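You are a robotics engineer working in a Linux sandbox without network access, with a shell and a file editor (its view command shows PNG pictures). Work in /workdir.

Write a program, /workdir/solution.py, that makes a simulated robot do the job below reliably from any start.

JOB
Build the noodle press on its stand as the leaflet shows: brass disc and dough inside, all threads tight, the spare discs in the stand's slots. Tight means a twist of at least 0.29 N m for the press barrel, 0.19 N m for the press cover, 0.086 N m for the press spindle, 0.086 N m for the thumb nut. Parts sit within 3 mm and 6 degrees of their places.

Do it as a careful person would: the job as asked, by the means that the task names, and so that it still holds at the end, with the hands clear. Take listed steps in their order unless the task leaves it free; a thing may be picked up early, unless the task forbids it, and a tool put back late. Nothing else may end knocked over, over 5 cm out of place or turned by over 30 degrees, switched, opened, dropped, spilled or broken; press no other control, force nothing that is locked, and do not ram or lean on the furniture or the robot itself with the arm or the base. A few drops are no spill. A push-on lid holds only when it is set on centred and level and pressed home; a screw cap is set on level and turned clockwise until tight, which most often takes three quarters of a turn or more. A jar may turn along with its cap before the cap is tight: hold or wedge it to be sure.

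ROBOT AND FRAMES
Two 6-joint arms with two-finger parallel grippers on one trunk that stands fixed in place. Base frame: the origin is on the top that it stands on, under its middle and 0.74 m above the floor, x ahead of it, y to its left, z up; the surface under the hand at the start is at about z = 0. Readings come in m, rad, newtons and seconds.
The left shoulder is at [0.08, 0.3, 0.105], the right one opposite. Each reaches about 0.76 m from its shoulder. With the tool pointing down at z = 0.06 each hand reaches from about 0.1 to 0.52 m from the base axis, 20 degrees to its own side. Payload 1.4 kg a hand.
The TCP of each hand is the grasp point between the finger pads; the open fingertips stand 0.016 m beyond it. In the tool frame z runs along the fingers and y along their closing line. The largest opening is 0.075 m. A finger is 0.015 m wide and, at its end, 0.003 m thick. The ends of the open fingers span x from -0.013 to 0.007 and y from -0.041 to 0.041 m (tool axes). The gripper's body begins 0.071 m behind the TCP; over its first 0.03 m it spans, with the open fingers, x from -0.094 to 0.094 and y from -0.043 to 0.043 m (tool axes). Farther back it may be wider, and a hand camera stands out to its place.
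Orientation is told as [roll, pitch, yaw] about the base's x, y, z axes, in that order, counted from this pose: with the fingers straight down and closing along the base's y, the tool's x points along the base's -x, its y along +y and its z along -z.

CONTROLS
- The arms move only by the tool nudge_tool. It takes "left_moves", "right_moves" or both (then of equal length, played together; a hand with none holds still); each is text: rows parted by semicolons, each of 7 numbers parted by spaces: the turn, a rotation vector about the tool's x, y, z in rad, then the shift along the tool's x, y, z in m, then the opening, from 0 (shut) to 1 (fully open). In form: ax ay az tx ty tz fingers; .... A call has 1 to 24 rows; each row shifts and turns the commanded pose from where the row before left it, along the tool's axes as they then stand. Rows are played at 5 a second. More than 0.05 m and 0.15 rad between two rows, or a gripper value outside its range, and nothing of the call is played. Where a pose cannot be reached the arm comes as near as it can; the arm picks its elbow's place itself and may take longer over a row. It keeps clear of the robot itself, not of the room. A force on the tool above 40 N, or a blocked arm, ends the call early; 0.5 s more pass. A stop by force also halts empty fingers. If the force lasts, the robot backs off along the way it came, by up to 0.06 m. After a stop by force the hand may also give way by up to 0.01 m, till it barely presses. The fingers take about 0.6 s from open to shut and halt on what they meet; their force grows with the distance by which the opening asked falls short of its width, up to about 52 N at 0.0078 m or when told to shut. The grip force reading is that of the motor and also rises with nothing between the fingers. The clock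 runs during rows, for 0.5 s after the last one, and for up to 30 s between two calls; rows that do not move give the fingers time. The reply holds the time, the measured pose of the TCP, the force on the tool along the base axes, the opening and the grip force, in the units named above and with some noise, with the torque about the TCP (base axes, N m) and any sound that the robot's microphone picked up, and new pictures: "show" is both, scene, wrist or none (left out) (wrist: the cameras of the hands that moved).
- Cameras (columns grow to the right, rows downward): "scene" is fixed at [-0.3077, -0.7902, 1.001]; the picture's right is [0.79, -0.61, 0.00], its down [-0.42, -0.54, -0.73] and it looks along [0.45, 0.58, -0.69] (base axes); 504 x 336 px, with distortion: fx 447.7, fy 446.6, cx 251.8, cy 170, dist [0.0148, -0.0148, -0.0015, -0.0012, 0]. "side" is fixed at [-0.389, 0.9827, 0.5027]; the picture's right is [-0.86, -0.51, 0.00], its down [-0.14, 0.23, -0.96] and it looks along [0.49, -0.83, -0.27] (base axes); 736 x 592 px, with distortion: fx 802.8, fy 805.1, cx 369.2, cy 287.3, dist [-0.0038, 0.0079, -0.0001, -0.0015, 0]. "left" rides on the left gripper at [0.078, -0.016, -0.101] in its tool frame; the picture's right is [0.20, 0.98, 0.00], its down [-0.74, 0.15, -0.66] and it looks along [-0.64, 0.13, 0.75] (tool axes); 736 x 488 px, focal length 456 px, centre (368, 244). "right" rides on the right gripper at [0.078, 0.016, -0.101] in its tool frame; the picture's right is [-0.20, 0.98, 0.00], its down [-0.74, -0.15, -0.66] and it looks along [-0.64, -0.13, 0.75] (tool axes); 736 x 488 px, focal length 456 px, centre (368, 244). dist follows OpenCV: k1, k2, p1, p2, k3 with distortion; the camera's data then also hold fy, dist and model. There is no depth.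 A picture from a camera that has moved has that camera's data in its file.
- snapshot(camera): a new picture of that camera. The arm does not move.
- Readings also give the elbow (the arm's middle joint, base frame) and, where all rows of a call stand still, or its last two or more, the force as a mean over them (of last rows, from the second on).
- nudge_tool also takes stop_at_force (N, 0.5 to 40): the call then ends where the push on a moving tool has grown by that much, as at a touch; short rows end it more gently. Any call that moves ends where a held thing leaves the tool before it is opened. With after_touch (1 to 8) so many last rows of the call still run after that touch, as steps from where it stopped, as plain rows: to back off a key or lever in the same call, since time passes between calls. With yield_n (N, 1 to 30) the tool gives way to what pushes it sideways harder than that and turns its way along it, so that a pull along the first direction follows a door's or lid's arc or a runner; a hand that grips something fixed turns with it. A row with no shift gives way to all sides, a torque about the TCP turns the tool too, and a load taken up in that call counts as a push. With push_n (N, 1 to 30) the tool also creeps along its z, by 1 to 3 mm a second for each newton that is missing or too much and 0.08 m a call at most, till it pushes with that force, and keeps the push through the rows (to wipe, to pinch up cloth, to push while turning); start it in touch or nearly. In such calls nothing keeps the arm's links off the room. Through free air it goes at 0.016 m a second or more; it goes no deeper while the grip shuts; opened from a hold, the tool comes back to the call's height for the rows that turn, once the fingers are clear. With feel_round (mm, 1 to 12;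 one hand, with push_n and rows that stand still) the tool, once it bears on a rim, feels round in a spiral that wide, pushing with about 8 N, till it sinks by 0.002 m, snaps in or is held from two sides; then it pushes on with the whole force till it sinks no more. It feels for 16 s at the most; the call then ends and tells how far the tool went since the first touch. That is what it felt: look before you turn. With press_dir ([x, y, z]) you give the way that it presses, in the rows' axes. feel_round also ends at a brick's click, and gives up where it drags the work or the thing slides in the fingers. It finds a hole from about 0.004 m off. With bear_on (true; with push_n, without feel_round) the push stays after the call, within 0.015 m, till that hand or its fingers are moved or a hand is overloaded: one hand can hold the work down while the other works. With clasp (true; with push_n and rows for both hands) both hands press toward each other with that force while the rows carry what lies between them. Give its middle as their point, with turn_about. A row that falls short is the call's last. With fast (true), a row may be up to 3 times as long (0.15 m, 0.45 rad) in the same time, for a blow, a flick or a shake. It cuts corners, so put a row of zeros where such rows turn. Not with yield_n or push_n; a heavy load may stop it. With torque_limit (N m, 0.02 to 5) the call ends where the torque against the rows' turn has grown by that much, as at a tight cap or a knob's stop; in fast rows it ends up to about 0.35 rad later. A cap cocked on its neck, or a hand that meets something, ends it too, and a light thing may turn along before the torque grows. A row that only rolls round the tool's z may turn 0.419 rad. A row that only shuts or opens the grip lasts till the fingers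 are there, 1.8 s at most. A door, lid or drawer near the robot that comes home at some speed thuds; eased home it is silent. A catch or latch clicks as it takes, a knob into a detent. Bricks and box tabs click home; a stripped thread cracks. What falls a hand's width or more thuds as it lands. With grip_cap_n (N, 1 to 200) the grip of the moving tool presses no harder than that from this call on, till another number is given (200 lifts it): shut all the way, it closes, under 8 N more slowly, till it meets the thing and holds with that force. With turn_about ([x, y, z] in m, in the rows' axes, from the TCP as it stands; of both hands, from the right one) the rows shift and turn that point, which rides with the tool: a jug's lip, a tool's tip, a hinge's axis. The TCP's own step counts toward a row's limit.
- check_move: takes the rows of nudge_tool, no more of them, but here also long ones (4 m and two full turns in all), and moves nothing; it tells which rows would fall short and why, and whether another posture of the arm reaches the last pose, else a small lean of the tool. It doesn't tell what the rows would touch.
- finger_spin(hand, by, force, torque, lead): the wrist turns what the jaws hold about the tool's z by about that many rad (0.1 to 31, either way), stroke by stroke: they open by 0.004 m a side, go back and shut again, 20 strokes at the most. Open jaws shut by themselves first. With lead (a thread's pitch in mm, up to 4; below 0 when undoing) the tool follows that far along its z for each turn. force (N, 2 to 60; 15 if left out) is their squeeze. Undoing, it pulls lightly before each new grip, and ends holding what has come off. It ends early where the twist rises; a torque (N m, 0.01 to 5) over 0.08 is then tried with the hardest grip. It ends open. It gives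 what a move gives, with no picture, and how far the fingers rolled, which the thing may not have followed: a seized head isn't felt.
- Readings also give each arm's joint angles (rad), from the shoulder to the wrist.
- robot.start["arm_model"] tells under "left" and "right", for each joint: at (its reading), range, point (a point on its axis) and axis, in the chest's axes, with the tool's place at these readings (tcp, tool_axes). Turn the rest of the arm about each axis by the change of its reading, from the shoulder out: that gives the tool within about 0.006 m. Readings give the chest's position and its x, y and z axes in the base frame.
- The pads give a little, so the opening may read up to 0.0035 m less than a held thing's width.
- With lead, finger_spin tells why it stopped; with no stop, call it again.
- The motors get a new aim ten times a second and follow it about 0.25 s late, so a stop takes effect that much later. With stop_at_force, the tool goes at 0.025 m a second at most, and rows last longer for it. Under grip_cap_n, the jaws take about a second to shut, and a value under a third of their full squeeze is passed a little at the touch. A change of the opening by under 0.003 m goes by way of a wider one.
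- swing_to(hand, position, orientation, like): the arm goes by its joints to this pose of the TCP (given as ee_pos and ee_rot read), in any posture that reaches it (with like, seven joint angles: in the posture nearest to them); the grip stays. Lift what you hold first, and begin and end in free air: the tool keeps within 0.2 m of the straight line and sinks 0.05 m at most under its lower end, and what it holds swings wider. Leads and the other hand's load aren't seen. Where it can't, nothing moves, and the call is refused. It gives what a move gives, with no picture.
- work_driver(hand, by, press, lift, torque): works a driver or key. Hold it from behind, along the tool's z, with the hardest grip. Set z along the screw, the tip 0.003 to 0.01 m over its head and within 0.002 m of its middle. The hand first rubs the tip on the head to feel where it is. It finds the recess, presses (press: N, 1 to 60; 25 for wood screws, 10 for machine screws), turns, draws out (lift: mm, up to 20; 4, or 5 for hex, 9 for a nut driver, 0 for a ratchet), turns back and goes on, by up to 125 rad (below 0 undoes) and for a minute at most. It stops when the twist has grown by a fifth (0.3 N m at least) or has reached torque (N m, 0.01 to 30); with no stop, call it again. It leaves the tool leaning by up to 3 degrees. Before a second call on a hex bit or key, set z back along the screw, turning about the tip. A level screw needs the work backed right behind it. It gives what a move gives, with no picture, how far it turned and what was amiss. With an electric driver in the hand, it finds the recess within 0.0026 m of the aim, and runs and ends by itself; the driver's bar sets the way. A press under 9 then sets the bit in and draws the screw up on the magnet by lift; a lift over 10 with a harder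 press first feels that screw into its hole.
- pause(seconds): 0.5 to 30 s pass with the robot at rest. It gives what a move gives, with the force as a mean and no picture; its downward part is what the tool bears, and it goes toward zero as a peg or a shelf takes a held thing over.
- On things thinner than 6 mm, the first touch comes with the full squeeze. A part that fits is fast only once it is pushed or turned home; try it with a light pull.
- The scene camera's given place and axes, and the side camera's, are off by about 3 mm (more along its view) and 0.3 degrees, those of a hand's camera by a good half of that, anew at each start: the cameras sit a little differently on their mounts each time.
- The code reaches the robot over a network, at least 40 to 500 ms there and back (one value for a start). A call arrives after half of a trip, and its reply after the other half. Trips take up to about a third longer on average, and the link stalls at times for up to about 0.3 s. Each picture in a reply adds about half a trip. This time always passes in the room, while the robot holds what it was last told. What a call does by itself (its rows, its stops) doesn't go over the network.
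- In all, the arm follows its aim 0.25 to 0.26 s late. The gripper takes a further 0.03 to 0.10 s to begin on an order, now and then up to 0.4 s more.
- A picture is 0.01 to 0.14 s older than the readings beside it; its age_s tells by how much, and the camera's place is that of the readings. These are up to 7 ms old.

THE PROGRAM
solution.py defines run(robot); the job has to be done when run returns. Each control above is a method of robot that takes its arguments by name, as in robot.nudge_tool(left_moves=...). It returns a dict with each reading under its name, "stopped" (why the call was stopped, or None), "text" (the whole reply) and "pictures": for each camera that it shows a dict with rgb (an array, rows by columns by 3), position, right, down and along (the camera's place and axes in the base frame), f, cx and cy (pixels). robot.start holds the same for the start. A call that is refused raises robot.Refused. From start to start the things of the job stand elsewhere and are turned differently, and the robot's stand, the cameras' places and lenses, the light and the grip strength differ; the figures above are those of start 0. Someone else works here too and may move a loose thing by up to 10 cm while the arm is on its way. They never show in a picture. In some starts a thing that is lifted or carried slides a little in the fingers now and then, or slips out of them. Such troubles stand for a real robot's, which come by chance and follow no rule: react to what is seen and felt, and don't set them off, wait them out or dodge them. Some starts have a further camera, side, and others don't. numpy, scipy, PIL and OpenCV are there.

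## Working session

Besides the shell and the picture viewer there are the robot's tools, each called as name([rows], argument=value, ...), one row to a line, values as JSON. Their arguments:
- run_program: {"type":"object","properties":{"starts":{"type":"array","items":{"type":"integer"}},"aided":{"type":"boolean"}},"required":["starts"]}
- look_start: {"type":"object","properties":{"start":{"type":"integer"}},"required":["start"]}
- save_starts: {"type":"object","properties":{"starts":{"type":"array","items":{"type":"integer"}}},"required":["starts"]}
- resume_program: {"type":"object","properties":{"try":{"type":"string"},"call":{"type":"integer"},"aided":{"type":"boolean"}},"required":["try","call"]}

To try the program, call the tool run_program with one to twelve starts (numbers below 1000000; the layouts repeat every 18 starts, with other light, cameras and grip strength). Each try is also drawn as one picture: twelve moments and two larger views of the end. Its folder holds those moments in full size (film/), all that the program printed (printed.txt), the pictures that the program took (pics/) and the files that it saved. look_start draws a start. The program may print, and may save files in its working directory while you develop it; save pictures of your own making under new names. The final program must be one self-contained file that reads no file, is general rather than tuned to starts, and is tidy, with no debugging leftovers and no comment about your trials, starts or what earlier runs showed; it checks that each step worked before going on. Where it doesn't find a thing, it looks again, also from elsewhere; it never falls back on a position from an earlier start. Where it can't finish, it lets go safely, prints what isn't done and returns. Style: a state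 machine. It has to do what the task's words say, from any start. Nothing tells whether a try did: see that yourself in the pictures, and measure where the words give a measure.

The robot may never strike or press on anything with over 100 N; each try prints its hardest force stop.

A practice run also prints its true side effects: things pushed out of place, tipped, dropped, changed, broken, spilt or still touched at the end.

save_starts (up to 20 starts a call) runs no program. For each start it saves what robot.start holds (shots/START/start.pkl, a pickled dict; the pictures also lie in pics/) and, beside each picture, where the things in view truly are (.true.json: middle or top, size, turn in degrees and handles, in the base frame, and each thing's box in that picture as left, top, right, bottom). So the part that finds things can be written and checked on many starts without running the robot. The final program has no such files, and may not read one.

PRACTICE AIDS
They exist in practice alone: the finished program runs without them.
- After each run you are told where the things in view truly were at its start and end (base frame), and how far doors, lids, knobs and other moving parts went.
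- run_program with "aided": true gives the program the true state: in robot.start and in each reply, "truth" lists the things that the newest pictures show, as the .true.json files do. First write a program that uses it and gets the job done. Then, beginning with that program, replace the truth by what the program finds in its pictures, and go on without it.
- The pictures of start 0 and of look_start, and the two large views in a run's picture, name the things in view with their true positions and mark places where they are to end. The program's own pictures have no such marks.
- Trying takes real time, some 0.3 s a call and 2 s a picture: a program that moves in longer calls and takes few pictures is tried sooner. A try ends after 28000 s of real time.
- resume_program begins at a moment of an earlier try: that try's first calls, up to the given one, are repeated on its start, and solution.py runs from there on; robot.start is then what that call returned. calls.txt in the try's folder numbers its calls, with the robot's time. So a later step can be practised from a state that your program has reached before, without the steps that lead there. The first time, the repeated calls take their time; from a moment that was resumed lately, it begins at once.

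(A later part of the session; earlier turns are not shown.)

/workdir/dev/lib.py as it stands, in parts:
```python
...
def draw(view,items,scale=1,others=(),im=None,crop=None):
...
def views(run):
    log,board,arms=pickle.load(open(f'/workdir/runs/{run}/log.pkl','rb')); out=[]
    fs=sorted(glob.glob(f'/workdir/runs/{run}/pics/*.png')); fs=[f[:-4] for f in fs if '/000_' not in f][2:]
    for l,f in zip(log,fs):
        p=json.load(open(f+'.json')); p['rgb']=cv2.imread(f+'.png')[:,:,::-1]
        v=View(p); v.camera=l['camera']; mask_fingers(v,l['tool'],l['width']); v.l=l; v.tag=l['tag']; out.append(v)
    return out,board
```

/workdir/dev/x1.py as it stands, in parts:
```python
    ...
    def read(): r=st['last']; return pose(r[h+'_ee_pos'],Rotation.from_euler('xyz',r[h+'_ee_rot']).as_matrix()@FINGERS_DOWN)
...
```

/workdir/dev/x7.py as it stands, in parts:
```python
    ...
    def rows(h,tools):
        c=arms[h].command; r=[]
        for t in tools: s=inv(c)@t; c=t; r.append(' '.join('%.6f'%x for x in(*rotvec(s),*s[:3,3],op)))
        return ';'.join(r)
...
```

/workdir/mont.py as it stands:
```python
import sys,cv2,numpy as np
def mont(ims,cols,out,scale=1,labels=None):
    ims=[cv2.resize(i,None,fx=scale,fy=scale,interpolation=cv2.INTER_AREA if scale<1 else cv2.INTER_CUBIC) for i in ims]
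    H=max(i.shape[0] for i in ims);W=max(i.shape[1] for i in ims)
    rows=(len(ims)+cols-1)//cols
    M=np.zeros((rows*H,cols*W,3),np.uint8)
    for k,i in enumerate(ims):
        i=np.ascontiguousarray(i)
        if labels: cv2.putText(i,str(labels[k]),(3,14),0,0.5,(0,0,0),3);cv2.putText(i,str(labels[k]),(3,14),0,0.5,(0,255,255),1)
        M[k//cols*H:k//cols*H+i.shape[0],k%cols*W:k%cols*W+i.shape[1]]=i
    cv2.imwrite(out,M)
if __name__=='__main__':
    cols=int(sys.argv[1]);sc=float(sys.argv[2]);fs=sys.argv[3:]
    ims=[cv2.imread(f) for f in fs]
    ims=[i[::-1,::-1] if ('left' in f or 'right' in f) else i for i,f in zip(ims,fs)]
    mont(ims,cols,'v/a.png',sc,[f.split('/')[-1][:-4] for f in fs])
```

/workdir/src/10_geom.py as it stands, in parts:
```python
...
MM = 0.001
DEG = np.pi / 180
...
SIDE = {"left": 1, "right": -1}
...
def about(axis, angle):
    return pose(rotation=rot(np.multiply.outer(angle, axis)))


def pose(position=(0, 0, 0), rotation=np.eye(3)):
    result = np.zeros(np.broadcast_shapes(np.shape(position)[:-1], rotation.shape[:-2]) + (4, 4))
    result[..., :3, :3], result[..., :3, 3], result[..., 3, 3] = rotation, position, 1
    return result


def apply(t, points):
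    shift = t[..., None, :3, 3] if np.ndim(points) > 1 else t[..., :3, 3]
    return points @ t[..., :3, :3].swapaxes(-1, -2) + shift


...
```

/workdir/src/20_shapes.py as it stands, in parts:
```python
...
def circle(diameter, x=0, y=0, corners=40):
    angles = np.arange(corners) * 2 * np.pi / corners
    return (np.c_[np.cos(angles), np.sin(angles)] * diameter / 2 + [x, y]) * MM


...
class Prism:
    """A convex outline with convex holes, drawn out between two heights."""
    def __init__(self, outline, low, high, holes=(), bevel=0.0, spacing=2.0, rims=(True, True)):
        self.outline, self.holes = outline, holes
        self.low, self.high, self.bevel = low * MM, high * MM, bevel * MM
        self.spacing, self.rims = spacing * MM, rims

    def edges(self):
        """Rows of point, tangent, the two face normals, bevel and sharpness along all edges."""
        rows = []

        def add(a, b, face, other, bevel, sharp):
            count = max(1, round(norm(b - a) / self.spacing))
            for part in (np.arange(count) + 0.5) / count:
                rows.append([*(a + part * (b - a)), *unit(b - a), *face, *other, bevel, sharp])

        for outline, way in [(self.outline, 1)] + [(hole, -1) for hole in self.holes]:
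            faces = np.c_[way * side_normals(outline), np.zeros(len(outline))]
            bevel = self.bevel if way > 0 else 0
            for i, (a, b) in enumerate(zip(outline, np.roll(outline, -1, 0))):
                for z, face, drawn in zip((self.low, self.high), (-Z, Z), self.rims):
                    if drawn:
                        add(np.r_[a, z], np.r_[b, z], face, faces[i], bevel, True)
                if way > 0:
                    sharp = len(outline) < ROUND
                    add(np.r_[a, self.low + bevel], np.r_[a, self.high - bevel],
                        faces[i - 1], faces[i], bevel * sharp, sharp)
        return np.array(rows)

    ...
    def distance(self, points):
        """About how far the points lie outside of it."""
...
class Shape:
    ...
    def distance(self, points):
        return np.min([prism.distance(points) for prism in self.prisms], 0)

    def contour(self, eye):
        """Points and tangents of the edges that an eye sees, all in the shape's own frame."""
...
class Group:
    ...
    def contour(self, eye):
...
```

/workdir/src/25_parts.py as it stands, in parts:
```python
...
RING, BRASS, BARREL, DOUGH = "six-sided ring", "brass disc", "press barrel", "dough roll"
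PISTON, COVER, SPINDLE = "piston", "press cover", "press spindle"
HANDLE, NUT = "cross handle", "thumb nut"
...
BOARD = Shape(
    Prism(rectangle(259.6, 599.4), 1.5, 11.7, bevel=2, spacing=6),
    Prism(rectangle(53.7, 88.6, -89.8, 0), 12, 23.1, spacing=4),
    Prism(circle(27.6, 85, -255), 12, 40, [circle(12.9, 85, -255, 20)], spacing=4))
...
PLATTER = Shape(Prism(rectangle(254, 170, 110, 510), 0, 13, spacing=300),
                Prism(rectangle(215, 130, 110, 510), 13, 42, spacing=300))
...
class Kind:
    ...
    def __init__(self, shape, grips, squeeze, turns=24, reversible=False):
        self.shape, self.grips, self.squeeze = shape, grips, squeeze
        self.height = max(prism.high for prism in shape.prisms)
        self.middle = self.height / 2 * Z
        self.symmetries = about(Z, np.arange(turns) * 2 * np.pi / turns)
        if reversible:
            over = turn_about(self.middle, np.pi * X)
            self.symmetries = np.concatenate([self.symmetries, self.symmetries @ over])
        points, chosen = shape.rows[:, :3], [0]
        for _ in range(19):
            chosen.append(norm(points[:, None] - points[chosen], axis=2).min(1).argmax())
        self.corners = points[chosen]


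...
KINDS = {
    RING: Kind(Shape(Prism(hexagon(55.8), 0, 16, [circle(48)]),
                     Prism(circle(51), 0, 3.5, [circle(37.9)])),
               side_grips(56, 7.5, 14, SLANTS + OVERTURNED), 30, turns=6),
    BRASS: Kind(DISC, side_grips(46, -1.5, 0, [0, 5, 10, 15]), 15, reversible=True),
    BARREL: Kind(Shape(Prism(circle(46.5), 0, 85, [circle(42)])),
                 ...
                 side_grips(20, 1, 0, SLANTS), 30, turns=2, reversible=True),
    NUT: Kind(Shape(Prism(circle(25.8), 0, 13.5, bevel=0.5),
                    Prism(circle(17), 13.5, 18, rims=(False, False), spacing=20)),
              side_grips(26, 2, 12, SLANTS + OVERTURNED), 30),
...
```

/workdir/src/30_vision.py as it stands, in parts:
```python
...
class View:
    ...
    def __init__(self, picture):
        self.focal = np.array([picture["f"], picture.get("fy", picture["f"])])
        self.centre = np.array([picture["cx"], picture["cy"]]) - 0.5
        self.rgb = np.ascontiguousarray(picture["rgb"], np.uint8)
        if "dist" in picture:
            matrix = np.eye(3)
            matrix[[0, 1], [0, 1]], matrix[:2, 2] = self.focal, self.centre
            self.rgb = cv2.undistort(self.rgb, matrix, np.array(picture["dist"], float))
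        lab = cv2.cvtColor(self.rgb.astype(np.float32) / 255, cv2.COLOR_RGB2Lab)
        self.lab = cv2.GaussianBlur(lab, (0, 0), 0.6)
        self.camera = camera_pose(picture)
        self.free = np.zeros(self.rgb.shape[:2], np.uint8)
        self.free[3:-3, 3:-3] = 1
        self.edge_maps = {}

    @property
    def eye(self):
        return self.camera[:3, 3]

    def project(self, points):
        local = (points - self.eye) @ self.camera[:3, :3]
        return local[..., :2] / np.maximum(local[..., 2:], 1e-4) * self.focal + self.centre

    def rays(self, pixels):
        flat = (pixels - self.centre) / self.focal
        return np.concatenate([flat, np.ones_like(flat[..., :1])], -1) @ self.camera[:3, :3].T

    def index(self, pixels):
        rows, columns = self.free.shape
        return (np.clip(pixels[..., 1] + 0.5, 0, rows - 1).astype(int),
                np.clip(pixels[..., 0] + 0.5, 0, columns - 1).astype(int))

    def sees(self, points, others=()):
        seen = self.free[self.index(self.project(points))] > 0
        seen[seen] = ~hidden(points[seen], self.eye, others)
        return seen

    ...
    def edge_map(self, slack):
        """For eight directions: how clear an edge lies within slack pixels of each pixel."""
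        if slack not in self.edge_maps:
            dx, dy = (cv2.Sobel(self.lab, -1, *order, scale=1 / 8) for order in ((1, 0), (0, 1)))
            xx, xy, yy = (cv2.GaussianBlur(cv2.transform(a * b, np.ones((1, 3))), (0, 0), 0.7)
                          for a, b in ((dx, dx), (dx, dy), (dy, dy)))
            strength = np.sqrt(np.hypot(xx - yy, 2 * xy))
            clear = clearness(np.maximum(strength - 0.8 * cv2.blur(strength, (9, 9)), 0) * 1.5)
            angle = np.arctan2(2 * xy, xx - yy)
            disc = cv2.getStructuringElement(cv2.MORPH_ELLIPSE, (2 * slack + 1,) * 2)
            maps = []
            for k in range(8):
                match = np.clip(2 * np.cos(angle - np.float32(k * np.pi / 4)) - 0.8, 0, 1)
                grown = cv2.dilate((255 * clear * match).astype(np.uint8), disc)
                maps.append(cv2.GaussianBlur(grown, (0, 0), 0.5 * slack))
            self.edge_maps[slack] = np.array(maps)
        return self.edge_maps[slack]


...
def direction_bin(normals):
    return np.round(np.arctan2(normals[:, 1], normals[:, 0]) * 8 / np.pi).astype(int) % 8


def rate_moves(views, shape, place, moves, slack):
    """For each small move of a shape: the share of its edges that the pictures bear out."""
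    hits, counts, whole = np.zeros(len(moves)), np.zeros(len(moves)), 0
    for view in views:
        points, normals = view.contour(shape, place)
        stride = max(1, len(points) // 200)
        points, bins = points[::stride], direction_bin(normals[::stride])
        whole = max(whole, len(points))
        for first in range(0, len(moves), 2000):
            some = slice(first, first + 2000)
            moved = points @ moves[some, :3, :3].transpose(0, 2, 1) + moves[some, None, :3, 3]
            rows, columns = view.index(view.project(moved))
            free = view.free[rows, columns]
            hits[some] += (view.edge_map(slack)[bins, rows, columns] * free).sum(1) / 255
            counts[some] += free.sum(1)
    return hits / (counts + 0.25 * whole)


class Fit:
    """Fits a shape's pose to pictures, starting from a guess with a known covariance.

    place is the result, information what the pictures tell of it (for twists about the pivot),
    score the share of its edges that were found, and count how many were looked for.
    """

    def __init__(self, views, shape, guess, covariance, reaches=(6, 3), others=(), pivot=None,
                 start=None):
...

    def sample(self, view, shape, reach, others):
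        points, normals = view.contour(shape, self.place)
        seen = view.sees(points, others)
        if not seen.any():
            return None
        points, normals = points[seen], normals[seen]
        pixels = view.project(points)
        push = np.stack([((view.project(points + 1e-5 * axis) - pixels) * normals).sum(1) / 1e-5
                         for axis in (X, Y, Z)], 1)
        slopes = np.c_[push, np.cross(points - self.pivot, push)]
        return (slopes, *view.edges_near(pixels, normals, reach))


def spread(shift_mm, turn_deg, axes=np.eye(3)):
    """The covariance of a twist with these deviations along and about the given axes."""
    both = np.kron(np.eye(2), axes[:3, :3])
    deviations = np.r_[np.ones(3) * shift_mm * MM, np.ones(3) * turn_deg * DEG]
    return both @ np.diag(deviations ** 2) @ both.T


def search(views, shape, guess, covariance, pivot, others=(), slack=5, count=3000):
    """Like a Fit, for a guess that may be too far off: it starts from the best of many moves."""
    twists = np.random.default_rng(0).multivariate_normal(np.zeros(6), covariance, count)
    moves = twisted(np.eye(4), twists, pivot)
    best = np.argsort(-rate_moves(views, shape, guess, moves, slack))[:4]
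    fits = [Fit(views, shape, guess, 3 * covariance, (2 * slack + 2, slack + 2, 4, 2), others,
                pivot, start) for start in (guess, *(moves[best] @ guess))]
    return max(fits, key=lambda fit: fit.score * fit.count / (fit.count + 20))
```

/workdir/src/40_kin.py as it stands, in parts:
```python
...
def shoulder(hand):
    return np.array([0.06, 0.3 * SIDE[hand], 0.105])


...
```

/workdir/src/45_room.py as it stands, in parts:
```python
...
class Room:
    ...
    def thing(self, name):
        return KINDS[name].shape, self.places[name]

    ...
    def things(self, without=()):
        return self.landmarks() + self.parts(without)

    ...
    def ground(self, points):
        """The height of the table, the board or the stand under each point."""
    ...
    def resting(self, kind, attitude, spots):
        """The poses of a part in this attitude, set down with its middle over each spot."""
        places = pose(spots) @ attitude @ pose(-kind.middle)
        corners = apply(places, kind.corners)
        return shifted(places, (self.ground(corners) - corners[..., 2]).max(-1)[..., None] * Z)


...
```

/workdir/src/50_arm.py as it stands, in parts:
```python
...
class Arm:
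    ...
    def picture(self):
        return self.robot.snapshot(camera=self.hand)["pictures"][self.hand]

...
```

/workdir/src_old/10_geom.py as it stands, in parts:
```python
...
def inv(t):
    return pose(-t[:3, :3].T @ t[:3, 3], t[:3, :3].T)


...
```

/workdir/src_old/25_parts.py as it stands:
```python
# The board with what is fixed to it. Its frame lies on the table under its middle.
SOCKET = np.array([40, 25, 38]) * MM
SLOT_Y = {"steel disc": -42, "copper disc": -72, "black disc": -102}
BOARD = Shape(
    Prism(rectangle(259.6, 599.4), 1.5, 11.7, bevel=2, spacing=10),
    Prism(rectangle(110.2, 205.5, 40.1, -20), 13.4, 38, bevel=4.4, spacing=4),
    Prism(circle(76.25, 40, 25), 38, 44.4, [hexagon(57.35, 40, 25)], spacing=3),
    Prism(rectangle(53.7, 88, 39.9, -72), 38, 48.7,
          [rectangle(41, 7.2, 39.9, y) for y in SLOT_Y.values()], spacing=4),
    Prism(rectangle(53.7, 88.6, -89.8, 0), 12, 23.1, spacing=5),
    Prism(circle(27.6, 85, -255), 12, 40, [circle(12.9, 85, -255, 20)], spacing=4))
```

View /workdir/v/a.png

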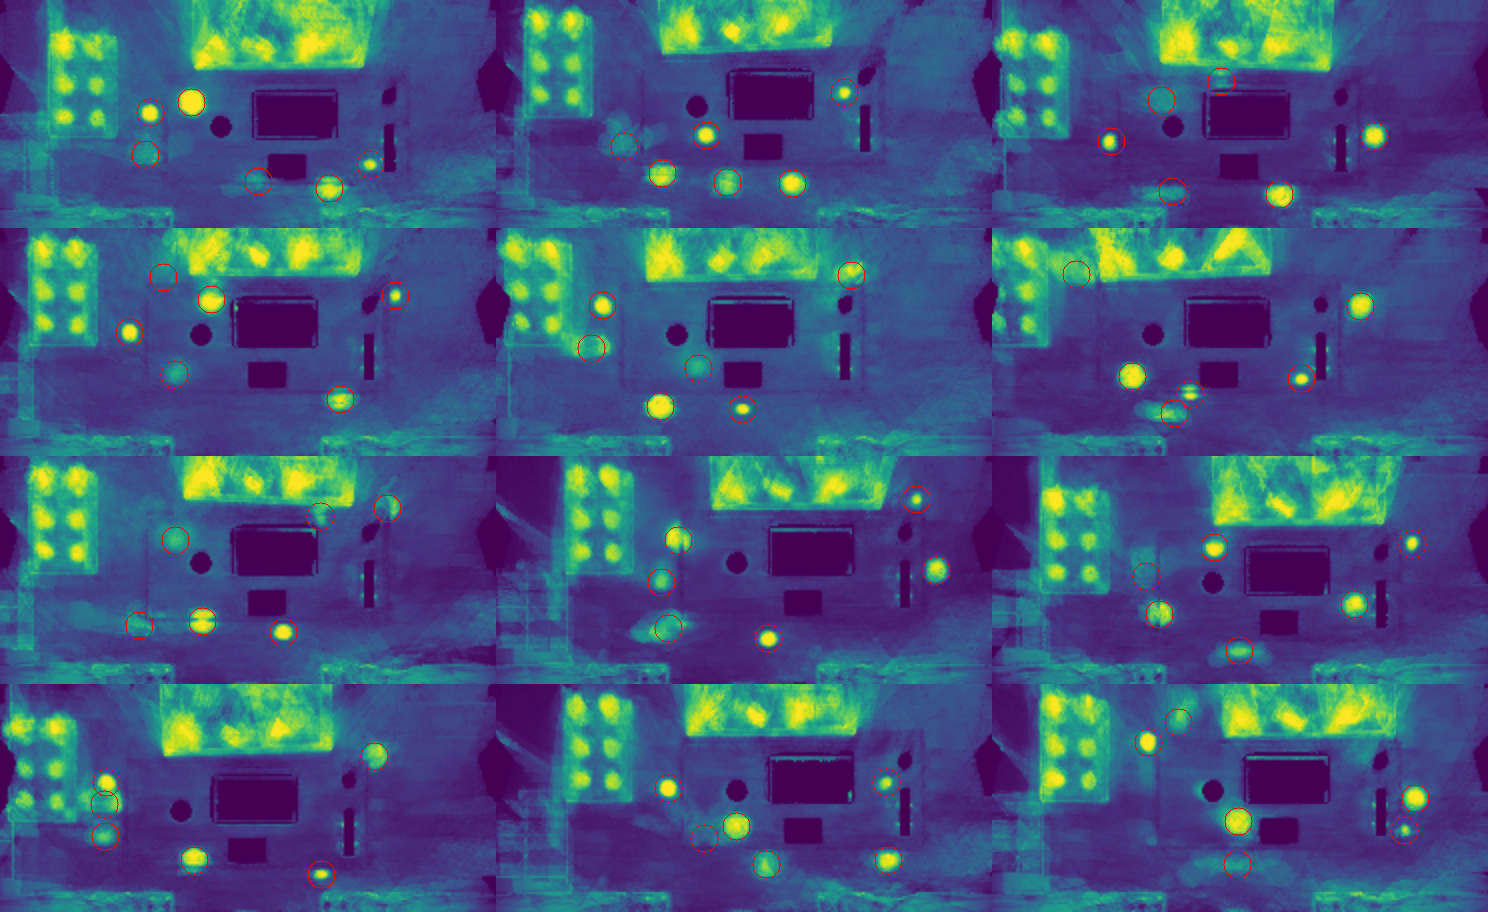

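```bash
cd /workdir && python3 - <<'EOF'
s=open('src/30_vision.py').read()
a=s.index('def rate_moves'); b=s.index('class Fit')
s=s[:a]+'''def rate_moves(views, shape, place, moves, slack, most=200):
    """For each small move of a shape: the share of its edges that the pictures bear out."""
    hits, counts = np.zeros(len(moves)), np.zeros(len(moves))
    for view in views:
        points, normals = view.contour(shape, place)
        stride = len(points) // most + 1
        points = np.c_[points, np.ones(len(points))][::stride].astype(np.float32)
        matrices = (view.lens @ inv(view.camera)[:3] @ moves).astype(np.float32)
        across, down, depth = matrices.transpose(1, 0, 2) @ points.T
        depth = np.maximum(depth, 1e-4)
        height, width = view.free.shape
        pixels = (np.clip(down / depth + 0.5, 0, height - 1).astype(np.int32) * width
                  + np.clip(across / depth + 0.5, 0, width - 1).astype(np.int32))
        free = view.free.take(pixels)
        found = view.edge_map(slack).take(pixels + direction_bin(normals[::stride]) * view.free.size)
        hits += (found * free).mean(1) / 255
        counts += free.mean(1)
    return hits / (counts + 0.25 * np.sqrt(len(views)))


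'''+s[b:]
s=s.replace('''        self.rgb = np.ascontiguousarray(picture["rgb"], np.uint8)
        if "dist" in picture:
            matrix = np.eye(3)
            matrix[[0, 1], [0, 1]], matrix[:2, 2] = self.focal, self.centre
            self.rgb = cv2.undistort(self.rgb, matrix, np.array(picture["dist"], float))
''','''        self.lens = np.vstack([np.c_[np.diag(self.focal), self.centre], Z])
        self.rgb = np.ascontiguousarray(picture["rgb"], np.uint8)
        if "dist" in picture:
            self.rgb = cv2.undistort(self.rgb, self.lens, np.array(picture["dist"], float))
''')
s=s.replace('''                maps.append(cv2.GaussianBlur(grown, (0, 0), 0.5 * slack))
''','''                clutter = cv2.blur(grown, (61, 61))
                maps.append(cv2.GaussianBlur(grown, (0, 0), 0.5 * slack).astype(np.int16) - clutter)
''').replace('"""For eight directions: how clear an edge lies within slack pixels of each pixel."""','"""For eight directions: how much more of an edge lies near each pixel than all around."""')
s=s.replace('''    def sees(self''','''    def outline(self, points):
        """A mask of the pixels that a convex body with these corners covers."""
        mask = np.zeros_like(self.free)
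        if ((points - self.eye) @ self.camera[:3, 2]).min() > 0.01:
            hull = cv2.convexHull(np.round(self.project(points)).astype(np.int32))
            cv2.fillConvexPoly(mask, hull, 1)
        return mask

    def without(self, things):
        """The same view with the pixels of these things masked."""
        view = copy(self)
        view.free = self.free.copy()
        for shape, place in things:
            for prism in shape.prisms:
                view.free[self.outline(apply(place, prism.corners)) > 0] = 0
        view.free = cv2.erode(view.free, np.ones((7, 7), np.uint8))
        return view

    def sees(self''')
open('src/30_vision.py','w').write(s)
s=open('src/20_shapes.py').read()
s=s.replace('''        self.spacing, self.rims = spacing * MM, rims
''','''        self.spacing, self.rims = spacing * MM, rims
        self.corners = np.array([[*corner, z] for z in (self.low, self.high) for corner in outline])
''')
open('src/20_shapes.py','w').write(s)
s=open('src/10_geom.py').read()
open('src/10_geom.py','w').write('from copy import copy\n\n'+s)
EOF
cat > src/60_find.py <<'EOF'
# ---------------------------------------------------------------------------------------------
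# Finding the loose parts
# ---------------------------------------------------------------------------------------------

TILE = 0.08
FIXTURES = Shape(*BOARD.prisms[1:])


def grid(half, step):
    marks = np.arange(-half, half + step / 2, step)
    return np.array([[x, y, 0] for x in marks for y in marks])


def tipped(angles, ways):
    """Attitudes that lean by each of these angles toward so many sides."""
    sides = np.arange(ways) * 2 * np.pi / ways
    return [about([np.cos(side), np.sin(side), 0], angle * DEG) for angle in angles for side in sides]


ATTITUDES = {RING: list(about(Z, np.array([0, 20, 40]) * DEG)),
             BARREL: tipped([0], 1) + tipped([90], 20)[:10],
             DOUGH: tipped([0], 1) + tipped([90], 12)[:6],
             PISTON: tipped([0], 1) + tipped([35], 4), COVER: tipped([0], 1), NUT: tipped([0], 1)}


def best_views(views, points, count):
    """The views that show the most of these points from near by."""
    worth = np.array([view.sees(points).mean() / norm(view.eye - points.mean(0)) for view in views])
    return [views[i] for i in np.argsort(-worth)[:count] if worth[i] > 0.5]


def sightings(views, room, name, tiles, count):
    """The likeliest rough poses of a part within these square patches of the ground."""
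    kind, found = KINDS[name], []
    for tile in tiles:
        spots = tile + grid(TILE / 2, 5 * MM)
        near = best_views(views, spots[::5] + 0.02 * Z, 5)
        for attitude in ATTITUDES[name] if near else []:
            places = room.resting(kind, attitude, spots)
            centre = places[len(places) // 2]
            rates = rate_moves(near, kind.shape, centre, places @ inv(centre), 4, 70)
            found.append((rates.max(), places[rates.argmax()]))
    chosen = []
    for rate, place in sorted(found, key=lambda pair: -pair[0]):
        middle = apply(place, kind.middle)
        if (all(norm(middle - apply(other, kind.middle)) > 0.02 for _, other in chosen)
                and all(shape.distance(apply(inv(at), middle)) > 3 * MM for shape, at in room.things([name]) + [(PLATTER, room.board)])):
            chosen.append((rate, place))
            if len(chosen) == count:
                break
    return chosen


EOF
cat > dev/t2.py <<'EOF'
from lib import *
import time
LOOSE=(RING,BARREL,DOUGH,PISTON,COVER,NUT)
tiles=[t for t in grid(0.56,TILE)+[0.04,0,0] if t[0]>0.1 and min(norm((t-shoulder(h))[:2]) for h in SIDE)<0.53]; print(len(tiles))
for s in eval(sys.argv[1]):
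    V,b=views(f'018_start{s}'); room=Room(b); t=time.time(); W=[v.without([(FIXTURES,b)]+room.things()[1:]) for v in V if v.tag=='survey']; o=[]
    for n in LOOSE:
        c=np.array(V[-1].l['truth'][n]['centre']); f=sightings(W,room,n,tiles,8); d=[norm(apply(p,KINDS[n].middle)-c) for r,p in f]; i=np.argmin(d)
        o.append('%s #%d %2.0fmm %.2f/%.2f'%(n[-4:],i,d[i]*1e3,f[i][0],max(r for k,(r,p) in enumerate(f) if d[k]>.04)))
    print(s,' | '.join(o),'%.0fs'%(time.time()-t),flush=True)
EOF
cd dev && export OMP_NUM_THREADS=1; (python3 t2.py 108,110,111,112,113,114 > o1 2>&1 &  python3 t2.py 115,116,117,120,123,125 > o2 2>&1; wait; cat o1 o2)
```

```text
89
108 ring #0  2mm 0.36/0.16 | rrel #0  3mm 0.41/0.22 | roll #0  1mm 0.43/0.37 | ston #0  2mm 0.45/0.21 | over #0  7mm 0.24/0.17 |  nut #0  3mm 0.38/0.24 14s
110 ring #0  5mm 0.26/0.20 | rrel #0  1mm 0.44/0.18 | roll #0  3mm 0.47/0.28 | ston #0  3mm 0.41/0.23 | over #0  2mm 0.39/0.17 |  nut #0  2mm 0.42/0.25 14s
111 ring #0  7mm 0.29/0.20 | rrel #0  2mm 0.42/0.25 | roll #0  3mm 0.42/0.36 | ston #0  3mm 0.45/0.24 | over #0  3mm 0.38/0.14 |  nut #0  3mm 0.43/0.29 13s
112 ring #0  1mm 0.38/0.19 | rrel #0  2mm 0.39/0.25 | roll #0  0mm 0.44/0.36 | ston #0  5mm 0.40/0.22 | over #0  6mm 0.28/0.17 |  nut #0  2mm 0.41/0.29 13s
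113 ring #0  1mm 0.34/0.23 | rrel #0  2mm 0.31/0.30 | roll #1  3mm 0.35/0.40 | ston #0  3mm 0.43/0.25 | over #0  1mm 0.36/0.18 |  nut #0  2mm 0.47/0.30 13s
114 ring #0  4mm 0.34/0.23 | rrel #0  4mm 0.31/0.22 | roll #0  2mm 0.43/0.25 | ston #0  3mm 0.43/0.25 | over #0  1mm 0.39/0.17 |  nut #0  2mm 0.41/0.24 12s
89
115 ring #0  2mm 0.30/0.16 | rrel #0  2mm 0.42/0.22 | roll #0  2mm 0.38/0.25 | ston #0  3mm 0.42/0.24 | over #0 11mm 0.19/0.17 |  nut #0  1mm 0.41/0.30 14s
116 ring #0  5mm 0.26/0.18 | rrel #0  2mm 0.25/0.19 | roll #0  2mm 0.47/0.29 | ston #0  2mm 0.49/0.25 | over #0  1mm 0.34/0.17 |  nut #0  4mm 0.38/0.33 15s
117 ring #0  3mm 0.35/0.16 | rrel #0  1mm 0.43/0.23 | roll #0  2mm 0.47/0.35 | ston #0  3mm 0.44/0.25 | over #0  1mm 0.44/0.24 |  nut #0  5mm 0.43/0.28 13s
120 ring #0  2mm 0.36/0.17 | rrel #0  5mm 0.32/0.26 | roll #0  1mm 0.46/0.35 | ston #0  2mm 0.42/0.24 | over #0  9mm 0.30/0.15 |  nut #0  2mm 0.38/0.33 13s
123 ring #0  3mm 0.31/0.19 | rrel #0  2mm 0.40/0.21 | roll #0  1mm 0.48/0.29 | ston #0  4mm 0.41/0.22 | over #0  3mm 0.34/0.14 |  nut #0  2mm 0.39/0.25 13s
125 ring #0  2mm 0.33/0.20 | rrel #0  1mm 0.50/0.30 | roll #0  1mm 0.43/0.39 | ston #0  3mm 0.49/0.22 | over #0  1mm 0.42/0.19 |  nut #0  6mm 0.36/0.32 11s
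```

```bash
cd /workdir && sed -i 's/face, faces\[i\], bevel, True)/face, faces[i], bevel, bevel < 5 * MM)/' src/20_shapes.py && cat > dev/t3.py <<'EOF'
from lib import *
from scipy.optimize import minimize
S=[]
for s in (108,110,111,112,113,114,116,117,120,123,125):
    V,b=views(f'018_start{s}'); t=V[-1].l['truth'][NUT]; c=np.array(t['centre']); room=Room(b)
    W=[v for v in V if v.tag==NUT and v.sees(c[None],room.things())[0]]
    if W and s!=125: S.append((W,pose(c)@about(X,t['tilt']*DEG)@pose(-0.0098*Z)))
def mk(x): return Shape(Prism(circle(x[0]),0,x[1],[circle(x[5],corners=16)],bevel=0.5,spacing=1),Prism(circle(x[2]),x[3]-2*x[4],x[3],bevel=x[4],rims=(False,True)))
def fits(x): sh=mk(x); return sh,[Fit([v],sh,p,spread(np.array([2,2,.5]),.3),(6,3,2)) for W,p in S for v in W]
def f(x): return -np.mean([k.score for k in fits(x)[1]])
x0=np.array([25.8,13,25,19.5,8,6.5]); o=minimize(f,x0,method='Nelder-Mead',options=dict(maxfev=250,initial_simplex=np.vstack([x0,x0+np.eye(6)]))); print(f(x0),o.fun,o.x)
sh,F=fits(o.x); W=[v for W,p in S for v in W]; print(np.array([k.score for k in F]))
mont([draw(v,[(sh,k.place)],3,crop=(k.place[:3,3]+.008*k.place[:3,2],66,66)) for v,k in zip(W,F)][::-1][:12],6,'../v/a.png')
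EOF
cd dev && python3 t3.py
```

```text
-0.5162435180488376 -0.6153655571689045 [26.21 11.86 25.4  18.85  8.72  7.12]
[0.66 0.7  0.62 0.68 0.57 0.47 0.59 0.73 0.64 0.68 0.7  0.47 0.44 0.61 0.69 0.6 ]
```

View /workdir/v/a.png

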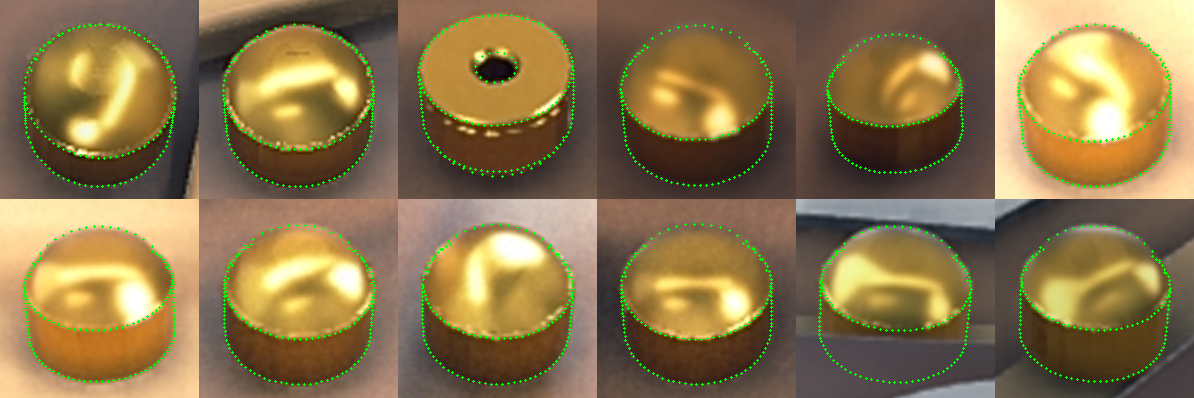

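```bash
cd /workdir && python3 - <<'EOF'
s=open('src/25_parts.py').read()
s=s.replace('''Prism(circle(25.8), 0, 13.5, bevel=0.5),
                    Prism(circle(17), 13.5, 18, rims=(False, False), spacing=20)),''','''Prism(circle(26), 0, 12, [circle(7.5, corners=24)], bevel=0.5, spacing=1),
                    Prism(circle(25), 1.2, 19.3, bevel=9, rims=(False, True))),''')
s=s.replace('''        points, chosen = shape.rows[:, :3], [0]
''','''        rows, chosen = shape.rows, [0]
        points = rows[:, :3] - rows[:, 12:13] * rows[:, 9:12] * np.abs(rows[:, 8:9])
''').replace("for _ in range(19):","for _ in range(29):")
open('src/25_parts.py','w').write(s)
s=open('src/60_find.py').read()
s=s[:s.index('def sightings')]+'''def best_spot(views, room, kind, attitude, spots, slack):
    """How well the pictures show a part in this attitude at the best of these spots, and where."""
    places = room.resting(kind, attitude, spots)
    centre = places[len(places) // 2]
    rates = rate_moves(views, kind.shape, centre, places @ inv(centre), slack, 70)
    return rates.max(), places[rates.argmax()]


def best_first(found):
    return [place for _, place in sorted(found, key=lambda pair: -pair[0])]


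def settle(views, room, name, spot):
    """The best fit of a part near a spot, however it may lie there."""
    kind, spots = KINDS[name], spot * [1, 1, 0] + grid(12 * MM, 3 * MM)
    near = best_views(views, spots + spot[2] * Z, 4)
    attitudes = tipped([0, 180], 1) + tipped([18, 38], 6) + tipped([90], 12) + tipped([135], 8)
    if name == RING:
        attitudes = [attitude @ turn for attitude in attitudes for turn in ATTITUDES[RING]]
    places = best_first([best_spot(near, room, kind, attitude, spots, 3) for attitude in attitudes])
    fits = [Fit(near, kind.shape, place, spread(4, 6), (8, 5, 4), pivot=apply(place, kind.middle))
            for place in places[:5]]
    return max(fits, key=lambda fit: fit.merit)


def sightings(views, room, name, tiles, count=3):
    """The likeliest fits of a part within these square patches of the ground."""
    kind, found, spots = KINDS[name], [], []
    for tile in tiles:
        patch = tile + grid(TILE / 2, 5 * MM)
        near = best_views(views, patch[::5] + 0.02 * Z, 5)
        found += [best_spot(near, room, kind, attitude, patch, 4)
                  for attitude in ATTITUDES[name] if near]
    taken = room.things([name]) + [(PLATTER, room.board)]
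    for place in best_first(found):
        spot = apply(place, kind.middle)
        if (len(spots) < count and all(norm(spot - other) > 0.02 for other in spots)
                and all(shape.distance(apply(inv(at), spot)) > 3 * MM for shape, at in taken)):
            spots.append(spot)
    return [settle(views, room, name, spot) for spot in spots]


'''
open('src/60_find.py','w').write(s)
s=open('src/30_vision.py').read()
s=s.replace('''    def sample(self''','''    @property
    def merit(self):
        return self.score * self.count / (self.count + 20)

    def sample(self''').replace("fit.score * fit.count / (fit.count + 20))","fit.merit)")
open('src/30_vision.py','w').write(s)
EOF
cat > dev/t2.py <<'EOF'
from lib import *
import time
LOOSE=(BARREL,RING,PISTON,COVER,DOUGH,NUT)
tiles=[t for t in grid(0.56,TILE)+[0.04,0,0] if t[0]>0.1 and min(norm((t-shoulder(h))[:2]) for h in SIDE)<0.53]
for s in eval(sys.argv[1]):
    V,b=views(f'018_start{s}'); room=Room(b); t=time.time(); W=[v.without([(FIXTURES,b)]+room.things()[1:]) for v in V if v.tag=='survey']; o=[]
    for n in LOOSE:
        T=V[-1].l['truth'][n]; c=np.array(T['centre']); f=sorted(sightings(W,room,n,tiles),key=lambda f:-f.merit); d=[norm(apply(k.place,KINDS[n].middle)-c) for k in f]
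        o.append('%s %2.0fmm t%3.0f/%3.0f %.2f/%.2f'%(n[-4:],d[0]*1e3,np.arccos(f[0].place[2,2])/DEG,T['tilt'],f[0].merit,max([0]+[k.merit for k,e in zip(f,d) if e>.04])))
        room.places[n]=f[0].place; W=[v.without([room.thing(n)]) for v in W]
    print(s,'|'.join(o),'%.0fs'%(time.time()-t),flush=True)
EOF
cd dev && export OMP_NUM_THREADS=1; (python3 t2.py 108,110,111,112,113,114 > o1 2>&1 &  python3 t2.py 115,116,117,120,123,125 > o2 2>&1; wait; cat o1 o2)
```

```text
/workdir/src/30_vision.py:137: RuntimeWarning: invalid value encountered in divide
  return hits / (counts + 0.25 * np.sqrt(len(views)))
108 rrel  2mm t  0/  0 0.44/0.40|ring 458mm t 20/  0 0.59/0.59|ston  1mm t  1/  0 0.59/0.32|over 10mm t161/ 19 0.59/0.28|roll  1mm t180/  0 0.58/0.34| nut  0mm t  0/  0 0.55/0.32 14s
110 rrel  1mm t180/  0 0.43/0.36|ring 407mm t 20/ 12 0.59/0.59|ston 12mm t180/  0 0.64/0.32|over  0mm t  0/  0 0.45/0.30|roll  1mm t 90/ 90 0.63/0.24| nut  1mm t  2/  0 0.59/0.29 14s
111 rrel  0mm t  0/  0 0.43/0.19|ring 677mm t 21/ 13 0.70/0.70|ston  1mm t  1/  0 0.57/0.41|over  9mm t179/  0 0.65/0.37|roll  0mm t  0/  0 0.60/0.37| nut  1mm t  1/  0 0.55/0.28 14s
112 rrel 549mm t 26/  0 0.52/0.52|ring  1mm t  1/  0 0.64/0.36|ston 11mm t180/  0 0.67/0.27|over 10mm t165/ 15 0.70/0.25|roll  1mm t  0/  0 0.57/0.44| nut  0mm t  1/  0 0.46/0.36 14s
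113 rrel 295mm t 21/ 90 0.59/0.59|ring  1mm t  0/  0 0.68/0.29|ston 12mm t179/  0 0.68/0.31|over  0mm t  2/  0 0.58/0.28|roll  1mm t  0/  0 0.53/0.37| nut  1mm t  1/  0 0.60/0.47 14s
114 rrel  1mm t 90/ 90 0.55/0.37|ring  1mm t  1/  0 0.43/0.37|ston  2mm t 40/ 41 0.54/0.31|over  1mm t  1/  0 0.50/0.38|roll  1mm t  0/  0 0.66/0.34| nut  0mm t  2/  0 0.53/0.29 15s
115 rrel  1mm t  0/  0 0.52/0.40|ring  1mm t 21/ 21 0.59/0.46|ston  1mm t  0/  0 0.70/0.36|over  3mm t 20/ 14 0.60/0.17|roll  0mm t  0/  0 0.63/0.43| nut 871mm t 20/  0 0.58/0.58 14s
116 rrel  0mm t 89/ 90 0.39/0.34|ring  1mm t 18/ 18 0.49/0.36|ston  1mm t  1/  0 0.60/0.21|over  9mm t179/  0 0.52/0.26|roll  1mm t  0/  0 0.59/0.42| nut  1mm t  2/  0 0.40/0.37 14s
/workdir/src/30_vision.py:137: RuntimeWarning: invalid value encountered in divide
  return hits / (counts + 0.25 * np.sqrt(len(views)))
117 rrel 509mm t 91/  0 0.45/0.45|ring 405mm t 21/  0 0.65/0.65|ston  1mm t  1/  0 0.65/0.21|over  0mm t  0/  0 0.50/0.29|roll  0mm t  0/  0 0.68/0.41| nut  1mm t179/180 0.61/0.45 14s
120 rrel 311mm t 21/ 90 0.60/0.60|ring  1mm t  0/  0 0.60/0.39|ston  0mm t  1/  0 0.61/0.43|over  0mm t 13/ 13 0.47/0.38|roll  0mm t  0/  0 0.63/0.42| nut  1mm t  1/  0 0.59/0.31 14s
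123 rrel 370mm t 27/  0 0.49/0.49|ring  1mm t  2/  0 0.45/0.17|ston 12mm t179/  0 0.64/0.33|over  1mm t  1/  0 0.48/0.24|roll  1mm t 90/ 90 0.65/0.29| nut  1mm t  2/  0 0.55/0.29 14s
125 rrel 598mm t 21/  0 0.56/0.56|ring  1mm t  0/  0 0.61/0.42|ston 12mm t180/  0 0.64/0.36|over  1mm t  1/  0 0.56/0.30|roll  1mm t  0/  0 0.67/0.40| nut  0mm t 36/ 35 0.58/0.37 14s
```

```bash
cd /workdir && python3 - <<'EOF'
s=open('src/60_find.py').read()
s=s[:s.index('def settle')]+'''def settle(views, room, name, spot):
    """How well the pictures show a part near a spot, however it may lie there, and its pose."""
    kind, spots = KINDS[name], spot * [1, 1, 0] + grid(12 * MM, 3 * MM)
    attitudes = tipped([0, 180], 1) + tipped([18, 38], 6) + tipped([90], 12) + tipped([135], 8)
    if name == RING:
        attitudes = [attitude @ turn for attitude in attitudes for turn in ATTITUDES[RING]]
    places = best_first([best_spot(views, room, kind, attitude, spots, 3) for attitude in attitudes])
    fits = [Fit(views, kind.shape, place, spread(4, 6), (8, 5, 4), pivot=apply(place, kind.middle))
            for place in places[:8]]
    place = max(fits, key=lambda fit: (fit.score - 0.2) * fit.count).place
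    return rate_moves(views, kind.shape, place, np.eye(4)[None], 3)[0], place


def sighting(views, room, name, tiles):
    """How well the pictures show a part within these square patches of ground, and its pose."""
    kind, found, spots = KINDS[name], [], []
    for tile in tiles:
        patch = tile + grid(TILE / 2, 5 * MM)
        near = best_views(views, patch[::5] + 0.02 * Z, 5)
        found += [best_spot(near, room, kind, attitude, patch, 4)
                  for attitude in ATTITUDES[name] if near]
    taken, settled = room.things([name]) + [(PLATTER, room.board)], [(0.0, None)]
    for place in best_first(found):
        spot = apply(place, kind.middle)
        if (len(spots) < 3 and all(norm(spot - other) > 0.02 for other in spots)
                and all(shape.distance(apply(inv(at), spot)) > 3 * MM for shape, at in taken)):
            spots.append(spot)
            near = best_views(views, apply(place, kind.corners), 5)
            settled += [settle(near, room, name, spot)] if near else []
    return settled


'''
open('src/60_find.py','w').write(s)
s=open('dev/t2.py').read()
s=s.replace("sorted(sightings(W,room,n,tiles),key=lambda f:-f.merit)","[type('F',(),dict(merit=r,place=p)) for r,p in sorted(sighting(W,room,n,tiles)[1:],key=lambda f:-f[0])]")
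open('dev/t2.py','w').write(s)
EOF
cd dev && export OMP_NUM_THREADS=1; (python3 t2.py 108,110,111,112,113,114 > o1 2>&1 &  python3 t2.py 115,116,117,120,123,125 > o2 2>&1; wait; cat o1 o2)
```

```text
108 rrel  2mm t  0/  0 0.49/0.20|ring  0mm t  0/  0 0.45/0.21|ston  1mm t  0/  0 0.53/0.25|over  0mm t 19/ 19 0.44/0.22|roll  1mm t  0/  0 0.51/0.33| nut  0mm t  0/  0 0.46/0.20 16s
110 rrel  1mm t  0/  0 0.50/0.23|ring  0mm t 12/ 12 0.45/0.19|ston  1mm t  0/  0 0.46/0.26|over  0mm t  0/  0 0.45/0.16|roll  1mm t 90/ 90 0.54/0.33| nut  1mm t  2/  0 0.47/0.17 16s
111 rrel  0mm t  0/  0 0.50/0.24|ring  1mm t 13/ 13 0.48/0.41|ston  1mm t  1/  0 0.50/0.33|over  0mm t  1/  0 0.47/0.22|roll  0mm t  0/  0 0.53/0.22| nut  1mm t  2/  0 0.47/0.41 16s
112 rrel  0mm t  1/  0 0.44/0.28|ring  0mm t  0/  0 0.43/0.26|ston  1mm t  1/  0 0.54/0.25|over  1mm t 14/ 15 0.48/0.16|roll  0mm t  0/  0 0.50/0.33| nut  0mm t  1/  0 0.47/0.27 16s
113 rrel  1mm t 91/ 90 0.42/0.26|ring  1mm t  0/  0 0.45/0.41|ston  1mm t  1/  0 0.46/0.28|over  0mm t  2/  0 0.37/0.16|roll  1mm t  0/  0 0.47/0.24| nut  1mm t  1/  0 0.52/0.39 15s
114 rrel  1mm t 90/ 90 0.44/0.22|ring  1mm t  1/  0 0.45/0.24|ston  2mm t 40/ 41 0.50/0.34|over  1mm t  1/  0 0.43/0.17|roll  1mm t  0/  0 0.55/0.29| nut  0mm t  1/  0 0.49/0.21 18s
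115 rrel  1mm t180/  0 0.50/0.21|ring  1mm t 21/ 21 0.44/0.24|ston  1mm t  0/  0 0.52/0.23|over  1mm t 13/ 14 0.29/0.10|roll  1mm t  0/  0 0.51/0.24| nut  0mm t  1/  0 0.44/0.30 16s
116 rrel  0mm t 89/ 90 0.44/0.24|ring  1mm t 18/ 18 0.44/0.17|ston  1mm t  1/  0 0.54/0.22|over  1mm t  1/  0 0.39/0.16|roll  1mm t  0/  0 0.60/0.34| nut  1mm t  1/  0 0.41/0.24 17s
117 rrel  1mm t180/  0 0.47/0.27|ring  1mm t  0/  0 0.47/0.32|ston  1mm t  1/  0 0.51/0.26|over  0mm t  0/  0 0.46/0.22|roll  0mm t  0/  0 0.55/0.30| nut  1mm t179/180 0.55/0.27 16s
120 rrel  1mm t 91/ 90 0.44/0.28|ring  1mm t  0/  0 0.46/0.34|ston  1mm t  1/  0 0.49/0.29|over  0mm t 12/ 13 0.40/0.27|roll  0mm t  0/  0 0.57/0.35| nut  1mm t  1/  0 0.51/0.36 16s
123 rrel  1mm t180/  0 0.50/0.32|ring  1mm t  1/  0 0.40/0.17|ston  2mm t  1/  0 0.51/0.29|over  1mm t  0/  0 0.41/0.32|roll  1mm t 90/ 90 0.54/0.25| nut  1mm t  2/  0 0.42/0.30 15s
125 rrel  1mm t  0/  0 0.54/0.35|ring  1mm t  0/  0 0.42/0.20|ston  2mm t  1/  0 0.53/0.24|over  1mm t  1/  0 0.46/0.18|roll  2mm t  0/  0 0.57/0.36| nut  0mm t 36/ 35 0.45/0.35 16s
```

```bash
cd /workdir && python3 - <<'EOF'
s=open('dev/t2.py').read()
s=s.replace("        room.places[n]=f[0]","""        for k,e in zip(f,d):
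            if e>.04 and k.merit>.31:
                nr=best_views(W,apply(k.place,KINDS[n].corners),5); m=apply(k.place,KINDS[n].middle)
                IM.append(draw(nr[0],[(KINDS[n].shape,k.place)],1.3,crop=(m,120,120))); LB.append('%s %.2f v%d %d %d'%(n[-3:],k.merit,len(nr),*(m-b[:3,3])[:2]*1e2))
        room.places[n]=f[0]""").replace("import time","import time\nIM=[];LB=[]")+"if IM: mont(IM,8,'/tmp/m%s.png'%sys.argv[1][:3],1,LB)\n"
open('dev/t4.py','w').write(s)
EOF
cd dev && export OMP_NUM_THREADS=1; (python3 t4.py 108,110,111,112,113,114 > o1 2>&1 &  python3 t4.py 115,116,117,120,123,125 > o2 2>&1; wait); cd ..; python3 mont.py 1 1 /tmp/m108.png /tmp/m115.png
```

```text
[ WARN:0@0.013] global loadsave.cpp:275 findDecoder imread_('/tmp/m115.png'): can't open/read file: check file path/integrity
Traceback (most recent call last):
  File "/workdir/mont.py", line 16, in <module>
    mont(ims,cols,'v/a.png',sc,[f.split('/')[-1][:-4] for f in fs])
    ~~~~^^^^^^^^^^^^^^^^^^^^^^^^^^^^^^^^^^^^^^^^^^^^^^^^^^^^^^^^^^^
  File "/workdir/mont.py", line 3, in mont
    ims=[cv2.resize(i,None,fx=scale,fy=scale,interpolation=cv2.INTER_AREA if scale<1 else cv2.INTER_CUBIC) for i in ims]
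         ~~~~~~~~~~^^^^^^^^^^^^^^^^^^^^^^^^^^^^^^^^^^^^^^^^^^^^^^^^^^^^^^^^^^^^^^^^^^^^^^^^^^^^^^^^^^^^^^^
cv2.error: OpenCV(4.12.0) /io/opencv/modules/imgproc/src/resize.cpp:4208: error: (-215:Assertion failed) !ssize.empty() in function 'resize'
```

View /workdir/v/a.png

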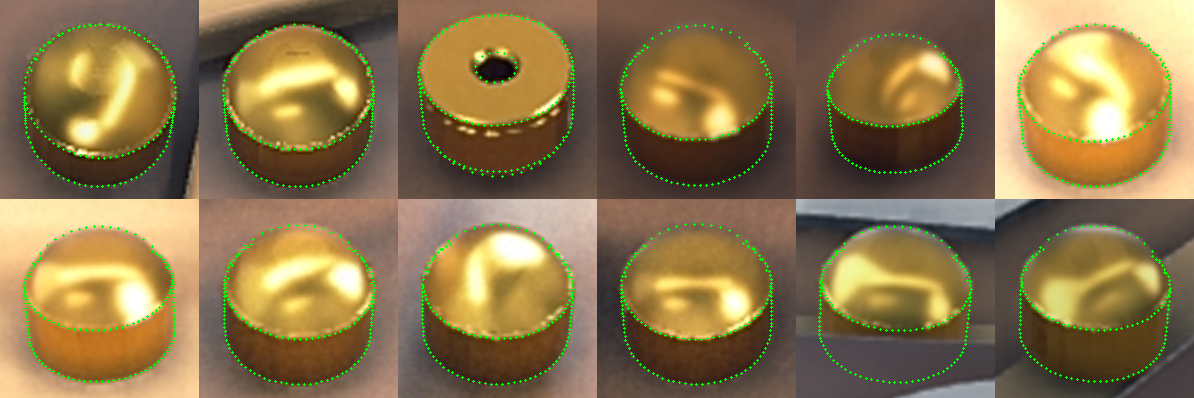

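```bash
cd /workdir && tail -3 dev/o2; cp /tmp/m108.png v/a.png
```

```text
    IM.append(draw(nr[0],[(KINDS[n].shape,k.place)],1.3,crop=(m,120,120))); LB.append('%s %.2f v%d %d %d'%(n[-3:],k.merit,len(nr),*(m-b[:3,3])[:2]*1e2))
                   ~~^^^
IndexError: list index out of range
```

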